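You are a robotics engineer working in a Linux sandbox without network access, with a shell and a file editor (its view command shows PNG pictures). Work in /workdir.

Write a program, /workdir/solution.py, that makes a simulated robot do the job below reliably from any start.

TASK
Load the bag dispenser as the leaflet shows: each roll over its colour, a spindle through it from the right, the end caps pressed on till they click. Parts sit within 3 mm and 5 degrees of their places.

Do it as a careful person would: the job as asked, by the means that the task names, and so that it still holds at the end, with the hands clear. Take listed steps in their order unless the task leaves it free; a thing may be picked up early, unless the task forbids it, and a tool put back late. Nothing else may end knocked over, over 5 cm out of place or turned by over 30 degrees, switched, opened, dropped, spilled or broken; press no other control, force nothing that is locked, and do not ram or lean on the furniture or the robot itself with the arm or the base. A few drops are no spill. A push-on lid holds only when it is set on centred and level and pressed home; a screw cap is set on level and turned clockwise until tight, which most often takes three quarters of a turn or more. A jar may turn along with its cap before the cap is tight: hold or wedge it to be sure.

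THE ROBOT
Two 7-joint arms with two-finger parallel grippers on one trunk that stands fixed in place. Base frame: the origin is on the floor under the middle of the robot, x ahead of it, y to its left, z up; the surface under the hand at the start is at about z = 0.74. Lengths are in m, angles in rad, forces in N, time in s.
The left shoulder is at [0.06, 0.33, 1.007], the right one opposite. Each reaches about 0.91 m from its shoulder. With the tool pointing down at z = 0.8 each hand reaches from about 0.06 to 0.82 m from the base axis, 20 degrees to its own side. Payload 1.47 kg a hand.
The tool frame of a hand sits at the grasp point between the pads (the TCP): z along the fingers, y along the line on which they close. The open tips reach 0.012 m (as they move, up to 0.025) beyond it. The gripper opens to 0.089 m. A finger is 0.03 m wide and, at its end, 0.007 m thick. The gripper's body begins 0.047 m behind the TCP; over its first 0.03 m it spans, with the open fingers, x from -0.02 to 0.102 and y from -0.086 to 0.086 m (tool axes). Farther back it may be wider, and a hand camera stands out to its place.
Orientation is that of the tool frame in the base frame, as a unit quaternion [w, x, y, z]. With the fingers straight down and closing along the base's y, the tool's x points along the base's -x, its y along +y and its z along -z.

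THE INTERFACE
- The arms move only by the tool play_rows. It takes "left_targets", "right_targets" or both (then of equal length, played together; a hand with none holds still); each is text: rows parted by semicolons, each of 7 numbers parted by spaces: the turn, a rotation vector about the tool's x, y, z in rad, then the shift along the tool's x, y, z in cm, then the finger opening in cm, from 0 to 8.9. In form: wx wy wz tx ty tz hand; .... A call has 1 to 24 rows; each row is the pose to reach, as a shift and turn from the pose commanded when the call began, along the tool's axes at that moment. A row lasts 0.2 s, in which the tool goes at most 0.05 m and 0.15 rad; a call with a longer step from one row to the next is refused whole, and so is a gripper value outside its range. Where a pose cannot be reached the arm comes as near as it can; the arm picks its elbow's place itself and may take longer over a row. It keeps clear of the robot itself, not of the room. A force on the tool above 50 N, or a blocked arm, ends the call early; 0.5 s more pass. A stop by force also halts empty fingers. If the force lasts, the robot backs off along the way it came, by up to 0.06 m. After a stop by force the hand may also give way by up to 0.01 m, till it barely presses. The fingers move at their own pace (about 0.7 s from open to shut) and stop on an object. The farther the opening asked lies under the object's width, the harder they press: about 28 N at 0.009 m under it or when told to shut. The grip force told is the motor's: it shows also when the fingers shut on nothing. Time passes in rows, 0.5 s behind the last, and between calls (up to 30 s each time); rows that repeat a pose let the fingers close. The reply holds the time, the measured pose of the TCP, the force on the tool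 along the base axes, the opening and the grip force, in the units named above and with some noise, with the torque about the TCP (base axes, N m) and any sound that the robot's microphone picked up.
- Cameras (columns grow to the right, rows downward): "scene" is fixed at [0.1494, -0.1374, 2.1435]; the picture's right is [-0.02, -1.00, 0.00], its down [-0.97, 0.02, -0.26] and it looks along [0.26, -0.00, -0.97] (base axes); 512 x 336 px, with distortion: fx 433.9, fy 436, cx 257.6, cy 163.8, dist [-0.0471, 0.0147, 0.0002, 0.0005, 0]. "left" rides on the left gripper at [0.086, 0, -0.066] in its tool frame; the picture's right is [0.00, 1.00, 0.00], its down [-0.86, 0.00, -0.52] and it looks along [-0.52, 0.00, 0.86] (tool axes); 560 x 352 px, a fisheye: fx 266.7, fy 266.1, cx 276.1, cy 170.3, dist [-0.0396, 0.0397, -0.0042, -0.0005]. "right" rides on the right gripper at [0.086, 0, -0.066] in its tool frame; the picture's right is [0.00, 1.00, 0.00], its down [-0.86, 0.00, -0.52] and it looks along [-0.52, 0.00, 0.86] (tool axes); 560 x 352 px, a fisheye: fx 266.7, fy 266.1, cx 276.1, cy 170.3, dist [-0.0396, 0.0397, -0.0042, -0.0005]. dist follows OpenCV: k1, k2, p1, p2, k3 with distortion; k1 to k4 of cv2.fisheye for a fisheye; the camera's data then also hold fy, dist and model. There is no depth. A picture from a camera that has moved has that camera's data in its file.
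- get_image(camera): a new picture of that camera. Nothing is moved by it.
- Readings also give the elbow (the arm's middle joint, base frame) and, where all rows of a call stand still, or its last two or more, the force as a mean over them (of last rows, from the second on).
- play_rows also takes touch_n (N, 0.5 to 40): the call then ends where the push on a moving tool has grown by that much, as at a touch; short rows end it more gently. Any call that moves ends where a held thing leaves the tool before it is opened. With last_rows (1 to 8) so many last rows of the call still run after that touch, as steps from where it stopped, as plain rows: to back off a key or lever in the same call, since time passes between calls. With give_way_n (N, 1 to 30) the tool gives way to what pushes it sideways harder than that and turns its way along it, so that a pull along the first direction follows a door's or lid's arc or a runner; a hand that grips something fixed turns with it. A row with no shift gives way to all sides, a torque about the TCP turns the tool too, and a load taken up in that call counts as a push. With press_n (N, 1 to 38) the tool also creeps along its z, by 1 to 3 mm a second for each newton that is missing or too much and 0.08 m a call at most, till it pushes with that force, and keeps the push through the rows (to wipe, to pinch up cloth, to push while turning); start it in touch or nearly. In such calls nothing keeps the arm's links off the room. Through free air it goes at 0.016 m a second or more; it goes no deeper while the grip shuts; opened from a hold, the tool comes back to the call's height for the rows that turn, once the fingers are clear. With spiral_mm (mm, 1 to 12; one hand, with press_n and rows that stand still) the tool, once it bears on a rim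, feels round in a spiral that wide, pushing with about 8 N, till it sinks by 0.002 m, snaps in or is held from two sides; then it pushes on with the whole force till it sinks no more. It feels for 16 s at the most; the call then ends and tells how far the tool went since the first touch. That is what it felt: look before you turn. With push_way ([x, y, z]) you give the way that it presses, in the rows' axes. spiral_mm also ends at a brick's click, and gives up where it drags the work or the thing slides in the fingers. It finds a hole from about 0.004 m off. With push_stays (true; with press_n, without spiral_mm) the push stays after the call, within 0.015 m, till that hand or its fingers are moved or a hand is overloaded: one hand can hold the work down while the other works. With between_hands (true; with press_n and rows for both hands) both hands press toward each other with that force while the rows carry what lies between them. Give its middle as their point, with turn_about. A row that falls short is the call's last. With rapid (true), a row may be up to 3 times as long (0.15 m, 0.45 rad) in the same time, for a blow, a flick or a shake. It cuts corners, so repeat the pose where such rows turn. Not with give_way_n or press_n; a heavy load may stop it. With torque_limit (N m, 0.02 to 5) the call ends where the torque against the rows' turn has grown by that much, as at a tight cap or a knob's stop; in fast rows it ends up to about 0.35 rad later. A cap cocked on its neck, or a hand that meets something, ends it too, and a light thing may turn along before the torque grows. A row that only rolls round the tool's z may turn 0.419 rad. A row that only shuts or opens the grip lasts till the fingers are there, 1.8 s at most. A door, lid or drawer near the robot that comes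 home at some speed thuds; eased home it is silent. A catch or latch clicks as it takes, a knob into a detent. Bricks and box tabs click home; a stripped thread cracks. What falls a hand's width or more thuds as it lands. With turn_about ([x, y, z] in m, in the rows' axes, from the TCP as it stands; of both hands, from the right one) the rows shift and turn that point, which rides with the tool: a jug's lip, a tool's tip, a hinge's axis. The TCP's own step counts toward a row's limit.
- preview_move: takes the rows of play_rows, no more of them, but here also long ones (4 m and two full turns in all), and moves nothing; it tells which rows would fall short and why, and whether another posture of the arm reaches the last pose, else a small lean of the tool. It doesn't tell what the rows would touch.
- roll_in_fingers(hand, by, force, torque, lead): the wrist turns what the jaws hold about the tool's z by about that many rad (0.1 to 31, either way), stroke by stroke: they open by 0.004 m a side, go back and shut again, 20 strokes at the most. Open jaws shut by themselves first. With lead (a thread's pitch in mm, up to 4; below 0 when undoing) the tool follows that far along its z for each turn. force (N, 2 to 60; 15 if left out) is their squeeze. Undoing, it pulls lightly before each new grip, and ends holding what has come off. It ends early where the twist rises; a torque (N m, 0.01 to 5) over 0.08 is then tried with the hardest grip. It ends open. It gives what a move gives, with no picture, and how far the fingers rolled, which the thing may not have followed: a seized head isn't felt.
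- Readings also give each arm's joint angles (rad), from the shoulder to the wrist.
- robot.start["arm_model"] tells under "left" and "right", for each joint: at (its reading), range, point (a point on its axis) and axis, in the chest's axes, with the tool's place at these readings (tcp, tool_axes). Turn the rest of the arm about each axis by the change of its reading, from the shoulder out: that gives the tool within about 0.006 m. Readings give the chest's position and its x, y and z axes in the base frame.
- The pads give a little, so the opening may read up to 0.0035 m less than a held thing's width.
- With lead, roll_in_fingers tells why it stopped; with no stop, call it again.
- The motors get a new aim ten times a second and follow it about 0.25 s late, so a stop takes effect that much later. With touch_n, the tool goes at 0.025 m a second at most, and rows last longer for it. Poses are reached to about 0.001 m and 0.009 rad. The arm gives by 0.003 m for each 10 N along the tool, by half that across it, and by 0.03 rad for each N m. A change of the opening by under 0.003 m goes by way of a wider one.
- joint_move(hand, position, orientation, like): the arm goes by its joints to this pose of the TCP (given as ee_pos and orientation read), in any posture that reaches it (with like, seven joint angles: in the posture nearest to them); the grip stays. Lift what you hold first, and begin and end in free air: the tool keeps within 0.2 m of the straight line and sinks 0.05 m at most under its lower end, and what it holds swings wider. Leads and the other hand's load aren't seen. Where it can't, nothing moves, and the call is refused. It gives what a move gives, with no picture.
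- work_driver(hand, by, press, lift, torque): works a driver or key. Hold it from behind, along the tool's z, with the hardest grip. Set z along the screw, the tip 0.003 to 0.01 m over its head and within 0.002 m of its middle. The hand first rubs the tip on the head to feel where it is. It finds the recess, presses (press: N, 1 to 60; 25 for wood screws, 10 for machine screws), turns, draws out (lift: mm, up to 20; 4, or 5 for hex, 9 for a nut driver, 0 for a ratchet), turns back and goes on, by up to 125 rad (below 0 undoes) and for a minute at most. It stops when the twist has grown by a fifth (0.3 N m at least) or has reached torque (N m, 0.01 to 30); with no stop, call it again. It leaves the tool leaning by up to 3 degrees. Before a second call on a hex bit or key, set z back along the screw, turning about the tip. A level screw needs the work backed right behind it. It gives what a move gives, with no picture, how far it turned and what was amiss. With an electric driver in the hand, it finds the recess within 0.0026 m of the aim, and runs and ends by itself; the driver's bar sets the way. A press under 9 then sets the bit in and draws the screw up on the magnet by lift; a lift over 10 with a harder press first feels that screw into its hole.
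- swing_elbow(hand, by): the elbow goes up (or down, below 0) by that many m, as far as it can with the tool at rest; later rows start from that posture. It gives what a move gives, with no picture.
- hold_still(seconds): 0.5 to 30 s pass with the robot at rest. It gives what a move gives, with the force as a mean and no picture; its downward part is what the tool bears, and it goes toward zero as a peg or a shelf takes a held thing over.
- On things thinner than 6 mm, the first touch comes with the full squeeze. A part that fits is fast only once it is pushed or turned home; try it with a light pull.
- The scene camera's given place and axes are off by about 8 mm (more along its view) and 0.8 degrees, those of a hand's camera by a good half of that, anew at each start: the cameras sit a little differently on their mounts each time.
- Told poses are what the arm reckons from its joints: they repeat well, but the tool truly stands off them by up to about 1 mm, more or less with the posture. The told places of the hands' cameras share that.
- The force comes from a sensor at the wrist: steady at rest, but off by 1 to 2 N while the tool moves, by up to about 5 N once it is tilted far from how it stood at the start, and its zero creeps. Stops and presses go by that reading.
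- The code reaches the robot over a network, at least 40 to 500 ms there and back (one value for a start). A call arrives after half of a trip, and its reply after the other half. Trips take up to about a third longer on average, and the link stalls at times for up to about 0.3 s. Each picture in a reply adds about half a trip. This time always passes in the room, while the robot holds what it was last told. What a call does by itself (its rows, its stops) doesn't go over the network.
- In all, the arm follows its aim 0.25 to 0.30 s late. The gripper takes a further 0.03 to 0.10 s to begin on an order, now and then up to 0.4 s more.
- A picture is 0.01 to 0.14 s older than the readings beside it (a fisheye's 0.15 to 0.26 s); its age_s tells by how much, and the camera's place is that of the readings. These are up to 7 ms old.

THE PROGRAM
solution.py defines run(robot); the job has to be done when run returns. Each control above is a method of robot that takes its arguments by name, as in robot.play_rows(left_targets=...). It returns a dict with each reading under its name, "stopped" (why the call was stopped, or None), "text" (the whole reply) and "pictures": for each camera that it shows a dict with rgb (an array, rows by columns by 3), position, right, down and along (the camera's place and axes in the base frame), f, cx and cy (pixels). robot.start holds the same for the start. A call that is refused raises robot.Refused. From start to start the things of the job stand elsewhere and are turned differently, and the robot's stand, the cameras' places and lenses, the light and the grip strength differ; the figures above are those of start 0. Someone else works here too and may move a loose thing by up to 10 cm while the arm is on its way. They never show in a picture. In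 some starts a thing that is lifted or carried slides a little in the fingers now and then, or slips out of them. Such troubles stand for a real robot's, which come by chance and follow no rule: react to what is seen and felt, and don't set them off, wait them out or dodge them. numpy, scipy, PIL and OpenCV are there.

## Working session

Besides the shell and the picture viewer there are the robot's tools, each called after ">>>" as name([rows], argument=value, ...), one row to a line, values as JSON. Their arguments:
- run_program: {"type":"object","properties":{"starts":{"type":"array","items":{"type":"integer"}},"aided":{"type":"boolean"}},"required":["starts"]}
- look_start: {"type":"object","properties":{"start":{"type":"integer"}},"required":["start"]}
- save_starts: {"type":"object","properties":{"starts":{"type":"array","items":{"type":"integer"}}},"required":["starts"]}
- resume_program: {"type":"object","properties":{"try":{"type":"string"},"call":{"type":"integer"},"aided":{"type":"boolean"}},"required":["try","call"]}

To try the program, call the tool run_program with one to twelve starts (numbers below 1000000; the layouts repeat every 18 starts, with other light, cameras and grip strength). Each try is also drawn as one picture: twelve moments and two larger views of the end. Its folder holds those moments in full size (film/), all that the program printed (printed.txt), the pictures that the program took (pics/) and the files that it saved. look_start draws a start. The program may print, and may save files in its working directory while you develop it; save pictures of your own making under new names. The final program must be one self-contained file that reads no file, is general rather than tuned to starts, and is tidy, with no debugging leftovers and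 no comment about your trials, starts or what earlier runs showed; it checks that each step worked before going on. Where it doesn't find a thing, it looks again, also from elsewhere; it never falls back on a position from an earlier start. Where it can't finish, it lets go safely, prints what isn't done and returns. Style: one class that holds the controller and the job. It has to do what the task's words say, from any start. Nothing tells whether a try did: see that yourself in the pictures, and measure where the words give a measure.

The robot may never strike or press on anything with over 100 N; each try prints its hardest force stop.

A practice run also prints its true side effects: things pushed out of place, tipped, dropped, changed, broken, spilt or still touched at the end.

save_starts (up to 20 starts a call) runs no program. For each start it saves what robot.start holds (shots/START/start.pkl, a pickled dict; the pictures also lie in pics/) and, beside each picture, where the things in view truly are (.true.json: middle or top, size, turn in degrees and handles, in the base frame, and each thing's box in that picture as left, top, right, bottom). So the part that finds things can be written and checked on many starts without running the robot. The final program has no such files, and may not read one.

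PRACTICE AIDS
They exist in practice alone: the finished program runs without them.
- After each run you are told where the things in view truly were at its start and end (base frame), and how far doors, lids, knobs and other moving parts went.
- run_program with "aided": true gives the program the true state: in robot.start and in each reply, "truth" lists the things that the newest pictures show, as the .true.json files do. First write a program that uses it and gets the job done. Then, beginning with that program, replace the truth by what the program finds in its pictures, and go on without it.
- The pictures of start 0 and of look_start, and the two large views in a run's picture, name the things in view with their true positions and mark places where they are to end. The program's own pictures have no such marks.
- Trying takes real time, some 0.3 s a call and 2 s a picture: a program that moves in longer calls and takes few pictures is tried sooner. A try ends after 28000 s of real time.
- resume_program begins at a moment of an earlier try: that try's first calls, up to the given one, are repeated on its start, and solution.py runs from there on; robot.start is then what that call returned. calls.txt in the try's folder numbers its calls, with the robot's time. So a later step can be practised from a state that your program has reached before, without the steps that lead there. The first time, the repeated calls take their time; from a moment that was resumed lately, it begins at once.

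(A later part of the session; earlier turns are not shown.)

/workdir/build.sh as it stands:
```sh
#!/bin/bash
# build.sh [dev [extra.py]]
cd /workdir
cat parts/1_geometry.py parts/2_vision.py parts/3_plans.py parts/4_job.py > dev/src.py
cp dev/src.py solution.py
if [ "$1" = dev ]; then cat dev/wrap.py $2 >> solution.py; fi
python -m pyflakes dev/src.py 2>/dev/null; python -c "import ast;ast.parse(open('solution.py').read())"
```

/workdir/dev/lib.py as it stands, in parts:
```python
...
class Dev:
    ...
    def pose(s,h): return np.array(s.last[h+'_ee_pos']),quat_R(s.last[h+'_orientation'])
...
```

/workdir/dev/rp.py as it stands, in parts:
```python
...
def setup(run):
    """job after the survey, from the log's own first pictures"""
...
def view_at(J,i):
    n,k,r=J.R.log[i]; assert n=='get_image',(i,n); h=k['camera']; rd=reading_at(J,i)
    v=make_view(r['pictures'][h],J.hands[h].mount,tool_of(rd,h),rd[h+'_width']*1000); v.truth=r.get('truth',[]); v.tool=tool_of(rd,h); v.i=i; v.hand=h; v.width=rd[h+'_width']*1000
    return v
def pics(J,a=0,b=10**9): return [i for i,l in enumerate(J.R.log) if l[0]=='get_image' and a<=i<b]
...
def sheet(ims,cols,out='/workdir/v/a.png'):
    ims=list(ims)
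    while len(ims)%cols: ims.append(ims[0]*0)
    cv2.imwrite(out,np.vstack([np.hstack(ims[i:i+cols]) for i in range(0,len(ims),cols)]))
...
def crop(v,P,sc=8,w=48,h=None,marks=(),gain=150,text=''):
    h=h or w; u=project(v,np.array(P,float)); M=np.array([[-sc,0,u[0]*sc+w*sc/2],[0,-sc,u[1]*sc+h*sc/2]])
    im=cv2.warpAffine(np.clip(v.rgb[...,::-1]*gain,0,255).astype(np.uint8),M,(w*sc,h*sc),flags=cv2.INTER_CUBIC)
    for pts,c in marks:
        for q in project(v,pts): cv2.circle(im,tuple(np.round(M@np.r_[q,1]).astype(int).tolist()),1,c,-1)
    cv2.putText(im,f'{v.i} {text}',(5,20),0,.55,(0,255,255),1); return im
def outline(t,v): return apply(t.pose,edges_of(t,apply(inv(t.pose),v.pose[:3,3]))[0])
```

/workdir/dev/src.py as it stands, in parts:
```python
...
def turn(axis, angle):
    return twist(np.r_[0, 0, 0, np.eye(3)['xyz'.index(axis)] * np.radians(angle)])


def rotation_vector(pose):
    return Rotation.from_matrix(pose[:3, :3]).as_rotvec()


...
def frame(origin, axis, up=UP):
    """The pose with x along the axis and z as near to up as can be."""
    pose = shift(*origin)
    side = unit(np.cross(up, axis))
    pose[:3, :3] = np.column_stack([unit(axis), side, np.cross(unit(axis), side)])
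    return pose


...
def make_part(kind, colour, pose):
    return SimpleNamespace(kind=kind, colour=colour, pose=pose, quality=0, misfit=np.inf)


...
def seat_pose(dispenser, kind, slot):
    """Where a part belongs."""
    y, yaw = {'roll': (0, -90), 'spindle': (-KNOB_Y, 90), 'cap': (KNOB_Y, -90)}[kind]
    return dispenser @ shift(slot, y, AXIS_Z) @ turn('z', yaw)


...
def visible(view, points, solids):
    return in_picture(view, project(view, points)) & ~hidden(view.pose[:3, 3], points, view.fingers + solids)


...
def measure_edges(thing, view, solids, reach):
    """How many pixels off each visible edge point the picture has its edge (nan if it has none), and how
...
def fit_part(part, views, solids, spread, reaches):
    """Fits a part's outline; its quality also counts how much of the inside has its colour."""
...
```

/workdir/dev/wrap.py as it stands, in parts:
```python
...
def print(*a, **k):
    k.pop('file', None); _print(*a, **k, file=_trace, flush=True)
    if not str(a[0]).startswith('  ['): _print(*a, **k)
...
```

```bash
cd /workdir/dev && grep -n "" ../runs/025_start78/trace.txt | sed -n 19,62p | grep -v "^.*Trying" | cut -c1-175
```

```text
19:  [28-78] load ['roll', 78]  (18.4s)
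20:  [80-84] inspect ['roll', 'black'] [417.5  84.4 768.7] axis [-44.4  89.6  -0.2] q 1.00 | err [-0.5 -1.6 -0.3] yaw 0.3 tilt 90 (0.9s)
21:  [84-84] best_grasp ['left', 'roll'] cost 2.7 grip [15.   0.   7.4] axis [-86.6   0.   50. ] z [-22.1  44.7 -86.7] y [-89.6 -44.4   0. ] (0.9s)
22:  [84-89] take ['left', 'roll']  (0.1s)
23:dropped black call 92 (array([-57.,  32.,  70.]), 135)
24:  [93-94] measure_held ['left'] grip [15.   0.   7.4] axis [-155.     0.    89.5] | err [20.9 46.8 52.6] yaw 32.7 tilt 131 (1.2s)
26:  [97-101] inspect ['roll', 'black'] [ 577.1 -199.3  768.6] axis [100.    1.3  -0.4] q 0.92 | err [ 0.1 -2.3  0.6] yaw -0.3 tilt 90 (2.2s)
27:  [101-101] best_grasp ['left', 'roll']  (0.7s)
28:  [101-101] best_grasp ['right', 'roll']  (0.9s)
29:  [103-103] best_grasp ['left', 'roll'] cost 7.0 grip [-58.   -0.    7.4] axis [64.3  0.  76.6] z [ 76.3   1.  -64.6] y [   1.3 -100.     0. ] (1.2s)
30:  [103-103] best_grasp ['right', 'roll'] cost 7.0 grip [-58.   -0.    7.4] axis [64.3  0.  76.6] z [ 76.3   1.  -64.6] y [   1.3 -100.     0. ] (1.3s)
31:  [103-110] take ['left', 'roll', ''] !! the fingers did not close on the roll as they should
33:  [112-116] inspect ['roll', 'black'] [ 577.2 -192.9  768.8] axis [100.    0.4  -0.8] q 0.83 | err [ 0.2 -1.9  0.8] yaw 0.3 tilt 90 (1.5s)
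34:  [116-116] best_grasp ['left', 'roll']  (1.0s)
35:  [116-116] best_grasp ['right', 'roll']  (1.2s)
36:  [118-118] best_grasp ['left', 'roll'] cost 10.3 grip [45.   0.  12.4] axis [-76.6   0.   64.3] z [ 63.7   0.3 -77.1] y [ -0.4 100.    0. ] (1.6s)
37:  [118-118] best_grasp ['right', 'roll'] cost 7.9 grip [58.   0.  17.4] axis [ 86.6   0.  -50. ] z [-50.7  -0.2 -86.2] y [   0.4 -100.    -0. ] (1.8s)
38:  [118-124] take ['right', 'roll', ''] !! the right hand did not get there: out of reach
41:  [128-132] inspect ['roll', 'black'] [ 579.1 -191.7  767.7] axis [100.   -0.9  -0.6] q 0.82 | err [-0.9 -1.7 -0.3] yaw 0.5 tilt 90 (1.6s)
42:  [132-132] best_grasp ['left', 'roll'] cost 20.0 grip [-30.   -0.   17.4] axis [94.   0.  34.2] z [ 33.5 -16.6 -92.8] y [ -0.8 -98.5  17.4] (1.2s)
43:  [132-132] best_grasp ['right', 'roll']  (1.3s)
44:  [134-134] best_grasp ['left', 'roll'] cost 11.0 grip [45.   0.  17.4] axis [-76.6   0.   64.3] z [ 63.8  -0.6 -77. ] y [  0.9 100.    0. ] (2.2s)
45:  [134-134] best_grasp ['right', 'roll'] cost 13.2 grip [58.   0.   7.4] axis [-64.3   0.   76.6] z [ 76.2  -0.7 -64.8] y [  0.9 100.    0. ] (2.5s)
46:  [134-140] take ['left', 'roll', ''] !! the left hand did not get there: out of reach
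49:  [143-147] inspect ['roll', 'black'] [ 581.7 -196.8  768.8] axis [100.    0.2   1.5] q 0.71 | err [-0.3 -2.8  0.8] yaw 0.1 tilt 90 (2.0s)
50:  [147-147] best_grasp ['left', 'roll']  (1.2s)
51:  [147-147] best_grasp ['right', 'roll']  (1.5s)
52:  [149-149] best_grasp ['left', 'roll'] cost 17.6 grip [-45.    0.   17.4] axis [76.6  0.  64.3] z [ 65.4   0.1 -75.6] y [   0.2 -100.     0. ] (2.3s)
53:  [149-149] best_grasp ['right', 'roll'] cost 14.8 grip [58.  -0.  17.4] axis [ 94.    0.  -34.2] z [-32.8  -0.1 -94.5] y [   0.2 -100.    -0. ] (2.6s)
54:  [149-158] take ['right', 'roll', ''] !! the fingers did not close on the roll as they should
56:  [161-165] inspect ['roll', 'black'] [ 581.9 -194.3  768. ] axis [100.   -0.4  -0.2] q 0.83 | err [-0.1 -1.3  0. ] yaw -0.2 tilt 90 (1.9s)
57:  [165-165] best_grasp ['left', 'roll']  (1.3s)
58:  [165-165] best_grasp ['right', 'roll']  (1.5s)
59:  [167-167] best_grasp ['left', 'roll'] cost 17.7 grip [-45.    0.   17.4] axis [76.6  0.  64.3] z [ 64.1  -0.3 -76.7] y [  -0.4 -100.     0. ] (2.6s)
60:  [167-167] best_grasp ['right', 'roll'] cost 17.6 grip [-45.    0.   17.4] axis [76.6  0.  64.3] z [ 64.1  -0.3 -76.7] y [  -0.4 -100.     0. ] (2.8s)
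61:  [167-174] take ['right', 'roll', ''] !! the right hand did not get there: out of reach
```

```bash
cd /workdir && rm -rf runs/025_start79/log.pkl.bak; ./build.sh dev && awk 'length>120' parts/*; df -h /workdir | tail -1
```

```text
/dev/vda        252G   13G   69G  16% /
```

>>> run_program(starts=[79,81,84,85,86,87,88,89,90,91,92,93], aided=true)

```text
start 79: the program ran to its end; ended at 610 s after 338 calls; force stops 0; side effects: none; picture: runs/026_start79/film.png
truly, at the start (base frame, m): green bag roll middle [0.676, 0.174, 0.769], turned 1.0 degrees; spindle middle [0.499, -0.383, 0.761], turned 16.0 degrees; black bag roll middle [0.52, 0.172, 0.769], turned 1.0 degrees; spindle middle [0.557, -0.366, 0.761], turned 16.0 degrees; blue bag roll middle [0.598, 0.173, 0.769], turned 1.0 degrees; spindle middle [0.613, -0.35, 0.761], turned -164.0 degrees; end cap middle [0.459, 0.03, 0.753], turned 50.0 degrees; end cap middle [0.636, -0.022, 0.753], turned 106.0 degrees; end cap middle [0.656, 0.067, 0.753], turned 102.0 degrees; yellow cloth middle [0.372, 0.636, 0.757], its own corners [[0.291, 0.663, 0.741], [0.308, 0.583, 0.741], [0.489, 0.588, 0.741], [0.344, 0.71, 0.769]], 28% lying open; pink cloth middle [0.542, 0.638, 0.759], its own corners [[0.475, 0.697, 0.741], [0.534, 0.651, 0.741], [0.563, 0.52, 0.741], [0.501, 0.695, 0.753]], 22% lying open; spindle rest middle [0.554, -0.359, 0.752], turned -74.0 degrees
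truly, at the end (base frame, m): green bag roll middle [0.482, -0.126, 0.797], turned 180.0 degrees; spindle middle [0.483, -0.13, 0.797], turned 180.0 degrees; black bag roll middle [0.561, -0.125, 0.797], turned 0.0 degrees; spindle middle [0.56, -0.13, 0.797], turned 0.0 degrees; blue bag roll middle [0.639, -0.125, 0.797], turned -179.0 degrees; spindle middle [0.638, -0.13, 0.797], turned 180.0 degrees; end cap middle [0.483, -0.036, 0.797], turned 179.0 degrees; end cap middle [0.561, -0.036, 0.797], turned 180.0 degrees; end cap middle [0.639, -0.036, 0.797], turned 178.0 degrees; yellow cloth middle [0.372, 0.636, 0.757], its own corners [[0.291, 0.663, 0.741], [0.308, 0.583, 0.741], [0.489, 0.588, 0.741], [0.344, 0.71, 0.769]], 28% lying open; squeegee strip middle [0.525, -0.565, 0.747], turned -2.0 degrees; hair comb middle [0.525, -0.61, 0.754], turned 2.0 degrees; pink cloth middle [0.542, 0.638, 0.759], its own corners [[0.475, 0.697, 0.741], [0.534, 0.651, 0.741], [0.563, 0.52, 0.741], [0.501, 0.695, 0.753]], 22% lying open; spindle rest middle [0.554, -0.359, 0.752], turned -74.0 degrees; front castor middle [0.652, -0.559, 0.747], turned 3.0 degrees; front castor middle [0.65, -0.607, 0.747], turned -5.0 degrees
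The dispenser is loaded.
calls 339 pictures 90 cpu 46

start 81: the program ran to its end; ended at 622 s after 349 calls; force stops 0; side effects: none; picture: runs/026_start81/film.png
truly, at the start (base frame, m): green bag roll middle [0.567, 0.175, 0.769], turned -19.0 degrees; spindle middle [0.446, -0.414, 0.761], turned 33.0 degrees; black bag roll middle [0.419, 0.226, 0.769], turned -19.0 degrees; spindle middle [0.497, -0.381, 0.761], turned 33.0 degrees; blue bag roll middle [0.493, 0.2, 0.769], turned -19.0 degrees; spindle middle [0.546, -0.349, 0.761], turned -147.0 degrees; end cap middle [0.435, 0.039, 0.753], turned 70.0 degrees; end cap middle [0.64, -0.009, 0.753], turned 102.0 degrees; end cap middle [0.582, 0.014, 0.753], turned 116.0 degrees; roll board middle [0.493, 0.2, 0.744], turned -109.0 degrees; spindle rest middle [0.492, -0.375, 0.752], turned -57.0 degrees; dispenser leaflet middle [0.787, -0.209, 0.873], turned -94.0 degrees; yellow cloth middle [0.372, 0.636, 0.757], its own corners [[0.291, 0.663, 0.741], [0.308, 0.583, 0.741], [0.489, 0.588, 0.741], [0.344, 0.71, 0.769]], 28% lying open; pink cloth middle [0.542, 0.638, 0.759], its own corners [[0.475, 0.697, 0.741], [0.534, 0.651, 0.741], [0.563, 0.52, 0.741], [0.501, 0.695, 0.753]], 22% lying open
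truly, at the end (base frame, m): green bag roll middle [0.483, -0.125, 0.797], turned 0.0 degrees; spindle middle [0.482, -0.13, 0.797], turned 180.0 degrees; black bag roll middle [0.559, -0.125, 0.797], turned 0.0 degrees; spindle middle [0.561, -0.13, 0.797], turned 180.0 degrees; blue bag roll middle [0.639, -0.125, 0.797], turned -179.0 degrees; spindle middle [0.639, -0.13, 0.797], turned 0.0 degrees; end cap middle [0.639, -0.036, 0.797], turned 1.0 degrees; end cap middle [0.561, -0.036, 0.797], turned 172.0 degrees; end cap middle [0.482, -0.036, 0.797], turned 180.0 degrees; yellow cloth middle [0.372, 0.636, 0.757], its own corners [[0.291, 0.663, 0.741], [0.308, 0.583, 0.741], [0.489, 0.588, 0.741], [0.344, 0.71, 0.769]], 28% lying open; squeegee strip middle [0.525, -0.565, 0.747], turned -2.0 degrees; hair comb middle [0.525, -0.61, 0.754], turned 2.0 degrees; spindle rest middle [0.492, -0.375, 0.752], turned -57.0 degrees; pink cloth middle [0.542, 0.638, 0.759], its own corners [[0.475, 0.697, 0.741], [0.534, 0.651, 0.741], [0.563, 0.52, 0.741], [0.501, 0.695, 0.753]], 22% lying open; front castor middle [0.652, -0.559, 0.747], turned 3.0 degrees; front castor middle [0.65, -0.607, 0.747], turned -5.0 degrees
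The dispenser is loaded.
calls 350 pictures 92 cpu 49

start 84: the program ran to its end; ended at 643 s after 349 calls; force stops 0; side effects: none; picture: runs/026_start84/film.png
truly, at the start (base frame, m): green bag roll middle [0.771, 0.128, 0.769], turned -7.0 degrees; spindle middle [0.432, -0.372, 0.761], turned 1.0 degrees; black bag roll middle [0.616, 0.147, 0.769], turned -7.0 degrees; spindle middle [0.492, -0.371, 0.761], turned 1.0 degrees; blue bag roll middle [0.693, 0.138, 0.769], turned -7.0 degrees; spindle middle [0.551, -0.37, 0.761], turned -179.0 degrees; end cap middle [0.612, 0.024, 0.753], turned 93.0 degrees; end cap middle [0.526, -0.065, 0.753], turned 95.0 degrees; end cap middle [0.66, -0.027, 0.753], turned 70.0 degrees; spindle rest middle [0.491, -0.363, 0.752], turned -89.0 degrees
truly, at the end (base frame, m): green bag roll middle [0.531, -0.176, 0.797], turned 180.0 degrees; spindle middle [0.688, -0.18, 0.797], turned 180.0 degrees; black bag roll middle [0.61, -0.175, 0.797], turned 180.0 degrees; spindle middle [0.611, -0.18, 0.797], turned 0.0 degrees; blue bag roll middle [0.689, -0.175, 0.797], turned 0.0 degrees; spindle middle [0.532, -0.18, 0.797], turned 180.0 degrees; end cap middle [0.688, -0.086, 0.797], turned 180.0 degrees; end cap middle [0.533, -0.086, 0.797], turned 179.0 degrees; end cap middle [0.611, -0.086, 0.797], turned 179.0 degrees; yellow cloth middle [0.422, 0.586, 0.757], its own corners [[0.341, 0.613, 0.741], [0.358, 0.533, 0.741], [0.539, 0.538, 0.741], [0.394, 0.66, 0.769]], 28% lying open; spindle rest middle [0.491, -0.363, 0.752], turned -89.0 degrees; pink cloth middle [0.592, 0.588, 0.759], its own corners [[0.525, 0.647, 0.741], [0.584, 0.601, 0.741], [0.613, 0.47, 0.741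], [0.552, 0.645, 0.753]], 22% lying open; squeegee strip middle [0.575, -0.615, 0.747], turned -2.0 degrees; hair comb middle [0.575, -0.66, 0.754], turned 2.0 degrees; front castor middle [0.702, -0.609, 0.747], turned 3.0 degrees; front castor middle [0.7, -0.657, 0.747], turned -5.0 degrees
Trying again: the roll slipped out of the left hand.
The dispenser is loaded.
calls 350 pictures 97 cpu 57

start 85: the program ran to its end; ended at 600 s after 351 calls; force stops 0; side effects: none; picture: runs/026_start85/film.png
truly, at the start (base frame, m): green bag roll middle [0.716, 0.158, 0.769], turned 21.0 degrees; spindle middle [0.586, -0.492, 0.761], turned 3.0 degrees; black bag roll middle [0.57, 0.101, 0.769], turned 21.0 degrees; spindle middle [0.646, -0.489, 0.761], turned 3.0 degrees; blue bag roll middle [0.643, 0.129, 0.769], turned 21.0 degrees; spindle middle [0.705, -0.486, 0.761], turned -177.0 degrees; end cap middle [0.417, -0.092, 0.753], turned 59.0 degrees; end cap middle [0.588, -0.01, 0.753], turned 92.0 degrees; end cap middle [0.547, -0.074, 0.753], turned 124.0 degrees; roll board middle [0.643, 0.129, 0.744], turned -69.0 degrees
truly, at the end (base frame, m): green bag roll middle [0.532, -0.175, 0.797], turned 1.0 degrees; spindle middle [0.533, -0.18, 0.797], turned 0.0 degrees; black bag roll middle [0.61, -0.176, 0.797], turned 180.0 degrees; spindle middle [0.611, -0.18, 0.797], turned 0.0 degrees; blue bag roll middle [0.688, -0.175, 0.797], turned 0.0 degrees; spindle middle [0.688, -0.18, 0.797], turned 0.0 degrees; end cap middle [0.611, -0.086, 0.797], turned 0.0 degrees; end cap middle [0.688, -0.086, 0.797], turned 180.0 degrees; end cap middle [0.533, -0.086, 0.797], turned 0.0 degrees; yellow cloth middle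 [0.422, 0.586, 0.757], its own corners [[0.341, 0.613, 0.741], [0.358, 0.533, 0.741], [0.539, 0.538, 0.741], [0.394, 0.66, 0.769]], 28% lying open; pink cloth middle [0.592, 0.588, 0.759], its own corners [[0.525, 0.647, 0.741], [0.584, 0.601, 0.741], [0.613, 0.47, 0.741], [0.552, 0.645, 0.753]], 22% lying open; squeegee strip middle [0.575, -0.615, 0.747], turned -2.0 degrees; hair comb middle [0.575, -0.66, 0.754], turned 2.0 degrees; spindle rest middle [0.644, -0.481, 0.752], turned -87.0 degrees; front castor middle [0.702, -0.609, 0.747], turned 3.0 degrees; front castor middle [0.7, -0.657, 0.747], turned -5.0 degrees
The dispenser is loaded.
calls 352 pictures 94 cpu 58

start 86: the program ran to its end; ended at 626 s after 375 calls; force stops 0; side effects: none; picture: runs/026_start86/film.png
truly, at the start (base frame, m): green bag roll middle [0.678, 0.146, 0.769], turned -4.0 degrees; spindle middle [0.458, -0.383, 0.761], turned 39.0 degrees; black bag roll middle [0.522, 0.156, 0.769], turned -4.0 degrees; spindle middle [0.505, -0.345, 0.761], turned 39.0 degrees; blue bag roll middle [0.6, 0.151, 0.769], turned -4.0 degrees; spindle middle [0.55, -0.307, 0.761], turned -141.0 degrees; end cap middle [0.493, 0.018, 0.753], turned 54.0 degrees; end cap middle [0.426, -0.057, 0.753], turned 89.0 degrees; end cap middle [0.651, 0.013, 0.753], turned 103.0 degrees; roll board middle [0.6, 0.151, 0.744], turned -94.0 degrees; spindle rest middle [0.499, -0.339, 0.752], turned -51.0 degrees
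truly, at the end (base frame, m): green bag roll middle [0.482, -0.125, 0.797], turned 0.0 degrees; spindle middle [0.482, -0.13, 0.797], turned 0.0 degrees; black bag roll middle [0.56, -0.125, 0.797], turned 0.0 degrees; spindle middle [0.561, -0.13, 0.797], turned 180.0 degrees; blue bag roll middle [0.638, -0.125, 0.797], turned -179.0 degrees; spindle middle [0.638, -0.13, 0.797], turned 180.0 degrees; end cap middle [0.483, -0.036, 0.797], turned 0.0 degrees; end cap middle [0.638, -0.036, 0.797], turned 179.0 degrees; end cap middle [0.561, -0.036, 0.797], turned 180.0 degrees; yellow cloth middle [0.372, 0.636, 0.757], its own corners [[0.291, 0.663, 0.741], [0.308, 0.583, 0.741], [0.489, 0.588, 0.741], [0.344, 0.71, 0.769]], 28% lying open; squeegee strip middle [0.525, -0.565, 0.747], turned -2.0 degrees; hair comb middle [0.525, -0.61, 0.754], turned 2.0 degrees; pink cloth middle [0.542, 0.638, 0.759], its own corners [[0.475, 0.697, 0.741], [0.534, 0.651, 0.741], [0.563, 0.52, 0.741], [0.501, 0.695, 0.753]], 22% lying open; spindle rest middle [0.499, -0.339, 0.752], turned -51.0 degrees; front castor middle [0.652, -0.559, 0.747], turned 3.0 degrees; front castor middle [0.65, -0.607, 0.747], turned -5.0 degrees
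The dispenser is loaded.
calls 376 pictures 102 cpu 52

start 87: the program ran to its end; ended at 595 s after 358 calls; force stops 0; side effects: none; picture: runs/026_start87/film.png
truly, at the start (base frame, m): green bag roll middle [0.742, 0.215, 0.769], turned 0.0 degrees; spindle middle [0.57, -0.362, 0.761], turned 21.0 degrees; black bag roll middle [0.586, 0.213, 0.769], turned 0.0 degrees; spindle middle [0.626, -0.34, 0.761], turned 21.0 degrees; blue bag roll middle [0.664, 0.214, 0.769], turned 0.0 degrees; spindle middle [0.681, -0.32, 0.761], turned -159.0 degrees; end cap middle [0.512, 0.038, 0.753], turned 108.0 degrees; end cap middle [0.565, 0.067, 0.753], turned 114.0 degrees; end cap middle [0.781, -0.021, 0.753], turned 62.0 degrees; roll board middle [0.664, 0.214, 0.744], turned -90.0 degrees; spindle rest middle [0.623, -0.334, 0.752], turned -69.0 degrees
truly, at the end (base frame, m): green bag roll middle [0.532, -0.076, 0.797], turned 0.0 degrees; spindle middle [0.533, -0.08, 0.797], turned 0.0 degrees; black bag roll middle [0.61, -0.076, 0.797], turned -180.0 degrees; spindle middle [0.611, -0.08, 0.797], turned 0.0 degrees; blue bag roll middle [0.689, -0.075, 0.797], turned 0.0 degrees; spindle middle [0.689, -0.08, 0.797], turned 0.0 degrees; end cap middle [0.533, 0.014, 0.797], turned 0.0 degrees; end cap middle [0.611, 0.014, 0.797], turned 1.0 degrees; end cap middle [0.689, 0.014, 0.797], turned 0.0 degrees; yellow cloth middle [0.422, 0.686, 0.757], its own corners [[0.341, 0.713, 0.741], [0.358, 0.633, 0.741], [0.539, 0.638, 0.741], [0.394, 0.76, 0.769]], 28% lying open; hair comb middle [0.575, -0.56, 0.754], turned 2.0 degrees; squeegee strip middle [0.575, -0.515, 0.747], turned -2.0 degrees; pink cloth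 middle [0.592, 0.688, 0.759], its own corners [[0.525, 0.747, 0.741], [0.584, 0.701, 0.741], [0.613, 0.57, 0.741], [0.551, 0.745, 0.753]], 22% lying open; sole plate middle [0.615, -0.676, 0.747], turned -180.0 degrees; spindle rest middle [0.623, -0.333, 0.752], turned -69.0 degrees; front castor middle [0.702, -0.509, 0.747], turned 3.0 degrees
The dispenser is loaded.
calls 359 pictures 98 cpu 53

start 88: the program ran to its end; ended at 533 s after 331 calls; force stops 0; side effects: none; picture: runs/026_start88/film.png
truly, at the start (base frame, m): green bag roll middle [0.66, 0.144, 0.769], turned -11.0 degrees; spindle middle [0.413, -0.374, 0.761], turned 27.0 degrees; black bag roll middle [0.507, 0.175, 0.769], turned -11.0 degrees; spindle middle [0.466, -0.347, 0.761], turned 27.0 degrees; blue bag roll middle [0.584, 0.159, 0.769], turned -11.0 degrees; spindle middle [0.518, -0.32, 0.761], turned -153.0 degrees; end cap middle [0.4, -0.037, 0.753], turned 68.0 degrees; end cap middle [0.475, 0.041, 0.753], turned 121.0 degrees; end cap middle [0.665, 0.003, 0.753], turned 87.0 degrees; spindle rest middle [0.462, -0.34, 0.752], turned -63.0 degrees; dispenser leaflet middle [0.796, -0.16, 0.873], turned -91.0 degrees; roll board middle [0.584, 0.159, 0.744], turned -101.0 degrees
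truly, at the end (base frame, m): green bag roll middle [0.482, -0.126, 0.797], turned -1.0 degrees; spindle middle [0.482, -0.13, 0.797], turned 180.0 degrees; black bag roll middle [0.56, -0.125, 0.797], turned 0.0 degrees; spindle middle [0.561, -0.13, 0.797], turned 0.0 degrees; blue bag roll middle [0.639, -0.125, 0.797], turned 179.0 degrees; spindle middle [0.639, -0.13, 0.797], turned 0.0 degrees; end cap middle [0.639, -0.036, 0.797], turned 0.0 degrees; end cap middle [0.482, -0.036, 0.797], turned 179.0 degrees; end cap middle [0.561, -0.036, 0.797], turned 14.0 degrees; yellow cloth middle [0.372, 0.636, 0.757], its own corners [[0.291, 0.663, 0.741], [0.308, 0.583, 0.741], [0.489, 0.588, 0.741], [0.344, 0.71, 0.769]], 28% lying open; squeegee strip middle [0.525, -0.565, 0.747], turned -2.0 degrees; hair comb middle [0.525, -0.61, 0.754], turned 2.0 degrees; pink cloth middle [0.542, 0.638, 0.759], its own corners [[0.475, 0.697, 0.741], [0.534, 0.651, 0.741], [0.563, 0.52, 0.741], [0.501, 0.695, 0.753]], 22% lying open; spindle rest middle [0.462, -0.34, 0.752], turned -62.0 degrees; front castor middle [0.652, -0.559, 0.747], turned 3.0 degrees; front castor middle [0.65, -0.607, 0.747], turned -5.0 degrees
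The dispenser is loaded.
calls 332 pictures 91 cpu 52

start 89: the program ran to its end; ended at 558 s after 343 calls; force stops 0; side effects: none; picture: runs/026_start89/film.png
truly, at the start (base frame, m): green bag roll middle [0.652, 0.258, 0.769], turned 21.0 degrees; spindle middle [0.385, -0.322, 0.761], turned 0.0 degrees; black bag roll middle [0.507, 0.201, 0.769], turned 21.0 degrees; spindle middle [0.445, -0.322, 0.761], turned 0.0 degrees; blue bag roll middle [0.58, 0.229, 0.769], turned 21.0 degrees; spindle middle [0.504, -0.323, 0.761], turned 180.0 degrees; end cap middle [0.404, -0.031, 0.753], turned 127.0 degrees; end cap middle [0.593, 0.034, 0.753], turned 122.0 degrees; end cap middle [0.509, 0.089, 0.753], turned 62.0 degrees; dispenser leaflet middle [0.794, -0.133, 0.873], turned -88.0 degrees; spindle rest middle [0.445, -0.315, 0.752], turned -90.0 degrees; roll board middle [0.58, 0.229, 0.744], turned -69.0 degrees
truly, at the end (base frame, m): green bag roll middle [0.483, -0.076, 0.797], turned 0.0 degrees; spindle middle [0.639, -0.081, 0.797], turned 180.0 degrees; black bag roll middle [0.561, -0.076, 0.797], turned 0.0 degrees; spindle middle [0.561, -0.081, 0.797], turned 0.0 degrees; blue bag roll middle [0.638, -0.075, 0.797], turned -180.0 degrees; spindle middle [0.483, -0.081, 0.797], turned 0.0 degrees; end cap middle [0.639, 0.014, 0.797], turned 0.0 degrees; end cap middle [0.561, 0.014, 0.797], turned 0.0 degrees; end cap middle [0.483, 0.014, 0.797], turned 0.0 degrees; hair comb middle [0.525, -0.56, 0.754], turned 2.0 degrees; squeegee strip middle [0.525, -0.515, 0.747], turned -2.0 degrees; yellow cloth middle [0.372, 0.685, 0.757], its own corners [[0.292, 0.713, 0.741], [0.308, 0.633, 0.741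], [0.49, 0.638, 0.741], [0.344, 0.76, 0.769]], 28% lying open; spindle rest middle [0.443, -0.315, 0.752], turned -91.0 degrees; pink cloth middle [0.542, 0.688, 0.759], its own corners [[0.475, 0.747, 0.741], [0.534, 0.701, 0.741], [0.563, 0.569, 0.741], [0.502, 0.745, 0.753]], 22% lying open; sole plate middle [0.565, -0.676, 0.747], turned -180.0 degrees; front castor middle [0.652, -0.509, 0.747], turned 3.0 degrees
The dispenser is loaded.
calls 344 pictures 94 cpu 46

start 90: the program ran to its end; ended at 741 s after 379 calls; force stops 0; side effects: none; picture: runs/026_start90/film.png
truly, at the start (base frame, m): green bag roll middle [0.682, 0.132, 0.769], turned -15.0 degrees; spindle middle [0.395, -0.456, 0.761], turned 6.0 degrees; black bag roll middle [0.531, 0.173, 0.769], turned -15.0 degrees; spindle middle [0.455, -0.45, 0.761], turned 6.0 degrees; blue bag roll middle [0.606, 0.152, 0.769], turned -15.0 degrees; spindle middle [0.513, -0.444, 0.761], turned -174.0 degrees; end cap middle [0.483, 0.013, 0.753], turned 53.0 degrees; end cap middle [0.501, -0.081, 0.753], turned 92.0 degrees; end cap middle [0.529, 0.038, 0.753], turned 80.0 degrees; roll board middle [0.606, 0.152, 0.744], turned -105.0 degrees
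truly, at the end (base frame, m): green bag roll middle [0.482, -0.176, 0.797], turned 0.0 degrees; spindle middle [0.638, -0.181, 0.797], turned -180.0 degrees; black bag roll middle [0.56, -0.175, 0.797], turned 0.0 degrees; spindle middle [0.482, -0.181, 0.797], turned 180.0 degrees; blue bag roll middle [0.638, -0.175, 0.797], turned 180.0 degrees; spindle middle [0.561, -0.181, 0.797], turned 0.0 degrees; end cap middle [0.561, -0.086, 0.797], turned 1.0 degrees; end cap middle [0.482, -0.086, 0.797], turned 180.0 degrees; end cap middle [0.638, -0.086, 0.797], turned 177.0 degrees; yellow cloth middle [0.372, 0.585, 0.757], its own corners [[0.292, 0.613, 0.741], [0.308, 0.533, 0.741], [0.49, 0.538, 0.741], [0.344, 0.66, 0.769]], 28% lying open; spindle rest middle [0.451, -0.442, 0.752], turned -85.0 degrees; pink cloth middle [0.542, 0.588, 0.759], its own corners [[0.475, 0.647, 0.741], [0.534, 0.601, 0.741], [0.563, 0.469, 0.741], [0.502, 0.645, 0.753]], 22% lying open; squeegee strip middle [0.525, -0.615, 0.747], turned -2.0 degrees; hair comb middle [0.525, -0.66, 0.754], turned 2.0 degrees; front castor middle [0.652, -0.609, 0.747], turned 3.0 degrees; front castor middle [0.65, -0.657, 0.747], turned -5.0 degrees
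Trying again: the cap is no longer where it was.
Trying again: the cap is no longer where it was.
Trying again: the cap is no longer where it was.
The dispenser is loaded.
calls 380 pictures 109 cpu 61

start 91: the program ran to its end; ended at 630 s after 356 calls; force stops 0; side effects: none; picture: runs/026_start91/film.png
truly, at the start (base frame, m): green bag roll middle [0.563, 0.253, 0.769], turned 13.0 degrees; spindle middle [0.432, -0.356, 0.761], turned 12.0 degrees; black bag roll middle [0.411, 0.218, 0.769], turned 13.0 degrees; spindle middle [0.491, -0.344, 0.761], turned 12.0 degrees; blue bag roll middle [0.487, 0.236, 0.769], turned 13.0 degrees; spindle middle [0.548, -0.332, 0.761], turned -168.0 degrees; end cap middle [0.392, 0.008, 0.753], turned 70.0 degrees; end cap middle [0.601, 0.04, 0.753], turned 90.0 degrees; end cap middle [0.539, 0.093, 0.753], turned 111.0 degrees; roll board middle [0.487, 0.236, 0.744], turned -77.0 degrees
truly, at the end (base frame, m): green bag roll middle [0.482, -0.075, 0.797], turned -180.0 degrees; spindle middle [0.639, -0.081, 0.797], turned 0.0 degrees; black bag roll middle [0.56, -0.076, 0.797], turned 0.0 degrees; spindle middle [0.483, -0.081, 0.797], turned 0.0 degrees; blue bag roll middle [0.639, -0.075, 0.797], turned 180.0 degrees; spindle middle [0.56, -0.081, 0.797], turned 180.0 degrees; end cap middle [0.56, 0.014, 0.797], turned 0.0 degrees; end cap middle [0.483, 0.014, 0.797], turned 1.0 degrees; end cap middle [0.639, 0.014, 0.797], turned 1.0 degrees; hair comb middle [0.525, -0.56, 0.754], turned 2.0 degrees; squeegee strip middle [0.525, -0.515, 0.747], turned -2.0 degrees; yellow cloth middle [0.372, 0.685, 0.757], its own corners [[0.292, 0.713, 0.741], [0.308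, 0.633, 0.741], [0.49, 0.638, 0.741], [0.344, 0.76, 0.769]], 28% lying open; spindle rest middle [0.489, -0.336, 0.752], turned -78.0 degrees; pink cloth middle [0.542, 0.688, 0.759], its own corners [[0.475, 0.747, 0.741], [0.534, 0.701, 0.741], [0.563, 0.569, 0.741], [0.502, 0.745, 0.753]], 22% lying open; sole plate middle [0.565, -0.676, 0.747], turned -180.0 degrees; front castor middle [0.652, -0.509, 0.747], turned 3.0 degrees
The dispenser is loaded.
calls 357 pictures 94 cpu 48

start 92: the program ran to its end; ended at 647 s after 345 calls; force stops 0; side effects: none; picture: runs/026_start92/film.png
truly, at the start (base frame, m): green bag roll middle [0.673, 0.102, 0.769], turned -8.0 degrees; spindle middle [0.394, -0.406, 0.761], turned -18.0 degrees; black bag roll middle [0.518, 0.124, 0.769], turned -8.0 degrees; spindle middle [0.451, -0.424, 0.761], turned -18.0 degrees; blue bag roll middle [0.596, 0.113, 0.769], turned -8.0 degrees; spindle middle [0.507, -0.442, 0.761], turned 162.0 degrees; end cap middle [0.405, -0.021, 0.753], turned 79.0 degrees; end cap middle [0.503, -0.045, 0.753], turned 56.0 degrees; end cap middle [0.599, -0.004, 0.753], turned 113.0 degrees; roll board middle [0.596, 0.113, 0.744], turned -98.0 degrees; spindle rest middle [0.453, -0.417, 0.752], turned -108.0 degrees; dispenser leaflet middle [0.788, -0.286, 0.873], turned -95.0 degrees
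truly, at the end (base frame, m): green bag roll middle [0.482, -0.176, 0.797], turned 0.0 degrees; spindle middle [0.639, -0.18, 0.797], turned 0.0 degrees; black bag roll middle [0.56, -0.175, 0.797], turned 0.0 degrees; spindle middle [0.561, -0.18, 0.797], turned 0.0 degrees; blue bag roll middle [0.639, -0.176, 0.797], turned -179.0 degrees; spindle middle [0.483, -0.18, 0.797], turned 0.0 degrees; end cap middle [0.639, -0.086, 0.797], turned 1.0 degrees; end cap middle [0.483, -0.086, 0.797], turned 180.0 degrees; end cap middle [0.561, -0.086, 0.797], turned 180.0 degrees; yellow cloth middle [0.372, 0.586, 0.757], its own corners [[0.291, 0.613, 0.741], [0.308, 0.533, 0.741], [0.489, 0.538, 0.741], [0.344, 0.66, 0.769]], 28% lying open; spindle rest middle [0.452, -0.417, 0.752], turned -108.0 degrees; pink cloth middle [0.542, 0.588, 0.759], its own corners [[0.475, 0.647, 0.741], [0.534, 0.601, 0.741], [0.563, 0.47, 0.741], [0.502, 0.645, 0.753]], 22% lying open; squeegee strip middle [0.525, -0.615, 0.747], turned -2.0 degrees; hair comb middle [0.525, -0.66, 0.754], turned 2.0 degrees; front castor middle [0.652, -0.609, 0.747], turned 3.0 degrees; front castor middle [0.65, -0.657, 0.747], turned -5.0 degrees
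The dispenser is loaded.
calls 346 pictures 95 cpu 50

start 93: the program ran to its end; ended at 595 s after 352 calls; force stops 0; side effects: none; picture: runs/026_start93/film.png
truly, at the start (base frame, m): green bag roll middle [0.742, 0.145, 0.769], turned 2.0 degrees; spindle middle [0.549, -0.412, 0.761], turned -36.0 degrees; black bag roll middle [0.586, 0.138, 0.769], turned 2.0 degrees; spindle middle [0.598, -0.447, 0.761], turned -36.0 degrees; blue bag roll middle [0.664, 0.142, 0.769], turned 2.0 degrees; spindle middle [0.646, -0.482, 0.761], turned 144.0 degrees; end cap middle [0.432, -0.038, 0.753], turned 100.0 degrees; end cap middle [0.563, 0.037, 0.753], turned 54.0 degrees; end cap middle [0.692, -0.01, 0.753], turned 76.0 degrees; roll board middle [0.664, 0.142, 0.744], turned -88.0 degrees; spindle rest middle [0.602, -0.441, 0.752], turned -126.0 degrees
truly, at the end (base frame, m): green bag roll middle [0.483, -0.175, 0.797], turned 0.0 degrees; spindle middle [0.638, -0.18, 0.797], turned 180.0 degrees; black bag roll middle [0.56, -0.176, 0.797], turned 0.0 degrees; spindle middle [0.483, -0.18, 0.797], turned 0.0 degrees; blue bag roll middle [0.638, -0.175, 0.797], turned 1.0 degrees; spindle middle [0.561, -0.18, 0.797], turned 0.0 degrees; end cap middle [0.483, -0.086, 0.797], turned 178.0 degrees; end cap middle [0.638, -0.086, 0.797], turned 0.0 degrees; end cap middle [0.561, -0.086, 0.797], turned 0.0 degrees; yellow cloth middle [0.372, 0.586, 0.757], its own corners [[0.291, 0.613, 0.741], [0.308, 0.533, 0.741], [0.489, 0.538, 0.741], [0.344, 0.66, 0.769]], 28% lying open; pink cloth middle [0.542, 0.588, 0.759], its own corners [[0.475, 0.647, 0.741], [0.534, 0.601, 0.741], [0.563, 0.47, 0.741], [0.502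, 0.645, 0.753]], 22% lying open; squeegee strip middle [0.525, -0.615, 0.747], turned -2.0 degrees; hair comb middle [0.525, -0.66, 0.754], turned 2.0 degrees; spindle rest middle [0.601, -0.44, 0.752], turned -126.0 degrees; front castor middle [0.652, -0.609, 0.747], turned 3.0 degrees; front castor middle [0.65, -0.657, 0.747], turned -5.0 degrees
The dispenser is loaded.
calls 353 pictures 96 cpu 51
```

```bash
cd /workdir/dev && python sm.py 026 | cut -c1-220 | grep -v "loaded\|^    calls"; python sm.py 026_start90 "cap" | sed -n 1,26p | cut -c1-165; cat > t55.py <<'EOF'
from rp import *
ims=[]
for run in ('026_start88','026_start81'):
    J=setup(run); h=J.hands['left']; I=[i for i in pics(J)[-14:] if J.R.log[i][1]['camera']=='left']
    V=[view_at(J,i) for i in I]; home=seat_pose(h.dispenser,'cap',0)
    V=[v for v in V if visible(v,home[None,:3,3]+[0,0,13],J.fixtures)[0]][-6:]
    best=min((fit_part(make_part('cap','orange',home@turn('z',y)@turn('x',s)),V,J.fixtures,(3,3,3,10,10,10),(3,2,1.5,1,1,1)) for y in(-14,0,14) for s in(-15,0,15)),key=lambda p:p.misfit)
    print(run,'q %.2f'%best.quality,'rot',np.degrees(rotation_vector(inv(home)@best.pose)),[ (t['yaw'],t['tilt']) for t in V[-1].truth if t['name']=='end cap'])
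    ims+=[crop(v,home[:3,3],sc=4,w=80,text=run[-2:]) for v in V[-5:]]
sheet(ims,5)
EOF
python t55.py
```

```text
== 026_start79
    rol@28:bed | rol@61:bed | rol@94:bed | spi@133:A 148 0 | spi@166:A 149 1 | spi@195:A 148 0 | cap@232: | cap@262: | cap@290: |   swings 2
== 026_start81
    rol@29:bed | rol@64:bed | rol@99:bed | spi@139:A 149 0 | spi@169:A 149 1 | spi@202:A 149 0 | cap@239: | cap@270: | cap@300: |   swings 6
== 026_start84
    Trying again: the roll slipped out of the left hand.
    rol@28:bed | rol@62:bed | rol@96:bed | spi@146:A 148 1 | spi@178:A 149 1 | spi@209:A 149 0 | cap@245: | cap@276: | cap@301: |   swings 3
== 026_start85
    rol@28:bed | rol@61:bed | rol@95:bed | spi@134:A 148 15 A 148 1 | spi@176:A 148 -2 | spi@207:A 149 0 | cap@243: | cap@274: | cap@302: |   swings 3
== 026_start86
    rol@28:bed | rol@62:bed | rol@95:bed | spi@134:A 148 1 | spi@169:A 148 -1 | spi@200:A 148 0 | cap@235: | cap@265: | cap@293:0 set |   swings 5
== 026_start87
    rol@27:bed | rol@61:bed | rol@96:bed | spi@134:A 148 1 | spi@166:A 149 2 | spi@195:A 148 -1 | cap@232: | cap@262: | cap@290:set |   swings 2
== 026_start88
    rol@27:bed | rol@62:bed | rol@94:bed | spi@132:A 148 1 | spi@163:A 148 0 | spi@191:A 149 0 | cap@226: | cap@255: | cap@283: |   swings 2
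== 026_start89
    rol@27:bed | rol@62:bed | rol@94:bed | spi@133:A 148 1 | spi@165:A 148 2 | spi@195:A 148 0 | cap@233: | cap@263: | cap@293: |   swings 4
== 026_start90
    Trying again: the cap is no longer where it was.
    Trying again: the cap is no longer where it was.
    Trying again: the cap is no longer where it was.
    rol@27:bed | rol@66:bed | rol@99:bed | spi@135:A 148 0 | spi@167:A 149 0 | spi@197:A 149 0 | cap@235: | cap@300: | cap@330: |   swings 3
== 026_start91
    rol@28:bed | rol@63:bed | rol@98:bed | spi@136:A 148 4 A 148 0 | spi@177:A 149 0 | spi@210:A 148 0 | cap@249: | cap@280: | cap@308: |   swings 5
== 026_start92
    rol@31:bed | rol@65:bed | rol@98:bed | spi@136:A 148 1 | spi@172:A 149 1 | spi@202:A 149 1 | cap@239: | cap@269: | cap@298: |   swings 4
== 026_start93
    rol@31:bed | rol@66:bed | rol@98:bed | spi@139:A 148 2 | spi@170:A 148 1 | spi@200:A 149 2 | cap@237: | cap@268: | cap@299: |   swings 8
== 026_start90
  [238-244] inspect ['cap', 'orange'] [502.3 -80.5 755.1] axis [  8.2 -99.6  -4.3] q 0.94 | err [1.3 0.5 2.1] yaw 2.7 tilt 90 (2.1s)
  [244-244] best_grasp ['left', 'cap'] cost 0.9 grip [10.  0. 18.] axis [98.5  0.  17.4] z [  2.1 -13.  -99.1] y [-99.7  -8.1  -1.1] (0.1s)
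  [244-247] take ['left', 'cap', ''] !! the cap is no longer where it was
Trying again: the cap is no longer where it was.
  [249-255] inspect ['cap', 'orange'] [502.3 -80.6 754.6] axis [  5.7 -99.8  -3.7] q 0.98 | err [1.3 0.4 1.6] yaw 1.3 tilt 90 (2.0s)
  [255-255] best_grasp ['left', 'cap'] cost 0.5 grip [10.  0. 18.] axis [98.5  0.  17.4] z [  0.9 -13.7 -99.1] y [-99.8  -5.7  -0.1] (0.1s)
  [255-258] take ['left', 'cap', ''] !! the cap is no longer where it was
Trying again: the cap is no longer where it was.
  [260-267] inspect ['cap', 'orange'] [502.5 -80.7 754.4] axis [  8.7 -99.5  -4.6] q 0.96 | err [1.5 0.3 1.4] yaw 3.0 tilt 90 (2.8s)
  [267-267] best_grasp ['left', 'cap'] cost 1.2 grip [10.  0. 18.] axis [98.5  0.  17.4] z [  5.9 -12.4 -99.1] y [-99.5  -8.5  -4.8] (0.1s)
  [267-270] take ['left', 'cap', ''] !! the cap is no longer where it was
Trying again: the cap is no longer where it was.
  [272-278] inspect ['cap', 'orange'] [502.4 -80.9 754.3] axis [  5.7 -99.8  -2.4] q 1.00 | err [1.4 0.1 1.3] yaw 1.3 tilt 90 (2.3s)
  [278-278] best_grasp ['left', 'cap'] cost 0.7 grip [10.  0. 18.] axis [98.5  0.  17.4] z [ -2.4 -15.1 -98.8] y [-99.8  -5.7   3.4] (0.1s)
  [278-284] take ['left', 'cap']  (0.2s)
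  [291-293] press_cap ['left'] True (0.0s)
  [300-300] seat_error ['left', 'cap', -78] [0.2 1.5 0. ] (0.1s)
  [297-300] check ['cap', -78] True (0.3s)
  [235-300] load ['cap', -78]  (12.1s)
  [302-309] inspect ['cap', 'orange'] [484.2  12.7 754.2] axis [-56.9 -82.2  -1.9] q 1.00 | err [ 1.2 -0.3  1.2] yaw 2.3 tilt 90 (2.1s)
  [309-309] best_grasp ['left', 'cap'] cost 0.8 grip [10.  0. 18.] axis [98.5  0.  17.4] z [ -6.1 -14.6 -98.7] y [-82.1  56.9  -3.3] (0.1s)
  [309-315] take ['left', 'cap']  (0.1s)
  [321-323] press_cap ['left'] True (0.0s)
  [330-330] seat_error ['left', 'cap', 0] [ 1.  1. -0.] (0.1s)
  [327-330] check ['cap', 0] True (0.4s)
026_start88 q 0.64 rot [ -6.7   -7.17 -13.18] [(0.0, 90), (179.0, 90), (14.0, 90)]
026_start81 q 1.00 rot [ 0.74  3.44 -0.73] [(1.0, 90), (172.0, 90), (180.0, 90)]
```

View /workdir/v/a.png

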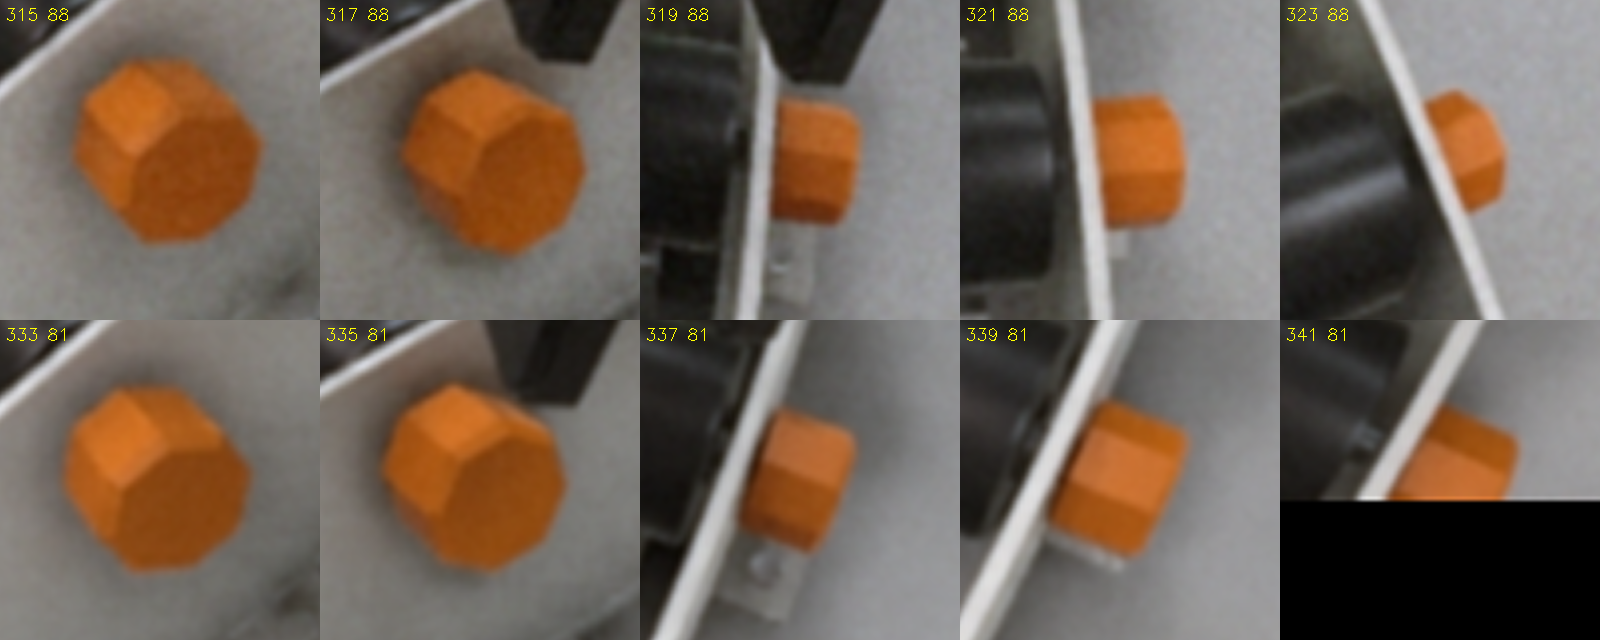

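```bash
cd /workdir/dev && cat > t56.py <<'EOF'
from rp import *
J=setup('026_start88'); h=J.hands['left']; home=seat_pose(h.dispenser,'cap',0)
for i in pics(J,275,330):
    v=view_at(J,i)
    if v.hand!='left' or not visible(v,home[None,:3,3]+[0,0,13],J.fixtures)[0]: continue
    o=[]
    for y in(-14,-7,0,7,14):
        b=min((fit_part(make_part('cap','orange',home@turn('z',y)@turn('x',s)),[v],J.fixtures,(3,3,1,10,.1,.1),(3,2,1.5,1,1,1)) for s in(-15,0,15)),key=lambda p:p.misfit); o.append(b.misfit)
    print(i,np.array(o),[t['yaw'] for t in v.truth if t['name']=='end cap' and abs(t['centre'][0]-.56)<.01])
J=setup('026_start90'); ims=[]
for i in (245,246,256,257,268,269,279,280):
    if J.R.log[i][0]!='get_image': continue
    v=view_at(J,i); p=make_part('cap','orange',frame((502.4,-80.7,754.4),(6,-99.8,-3))); p0=p.pose.copy()
    e=measure_edges(p,v,J.fixtures,4); fit_part(p,[v],J.fixtures,(2,2,.3,0,0,3),(4,2,1,1)); print(i,'share %.2f q %.2f'%(e.share,p.quality),p.pose[:3,3]-p0[:3,3])
    ims.append(crop(v,p0[:3,3],sc=3,w=120,marks=[(outline(p,v),(0,255,255))]))
sheet(ims,4)
EOF
python t56.py
```

```text
282 [0.76 0.44 0.18 0.5  0.84] [14.0]
284 [0.46 0.3  0.18 0.3  0.54] [14.0]
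288 [0.97 0.76 0.13 0.29 0.64] [14.0]
291 [0.86 0.51 0.18 0.31 0.44] [14.0]
293 [1.02 0.61 0.24 0.35 0.6 ] [14.0]
301 [0.7  0.37 0.19 0.4  0.64] [14.0]
311 [0.92 0.56 0.21 0.62 0.84] [14.0]
313 [0.62 0.41 0.17 0.39 0.75] [14.0]
315 [0.7  0.43 0.15 0.42 0.72] [14.0]
317 [0.8  0.57 0.27 0.43 0.72] [14.0]
319 [0.93 0.53 0.35 0.48 0.77] [14.0]
321 [0.86 0.53 0.12 0.31 0.67] [14.0]
323 [0.61 0.35 0.1  0.17 0.43] [14.0]
246 share 0.31 q 0.00 [-0.56  0.03  0.  ]
257 share 0.34 q 0.12 [-0.3  -0.06 -0.01]
269 share 0.28 q 0.00 [-0.22  0.15  0.01]
280 share 0.36 q 0.95 [-0.08 -0.17 -0.01]
```

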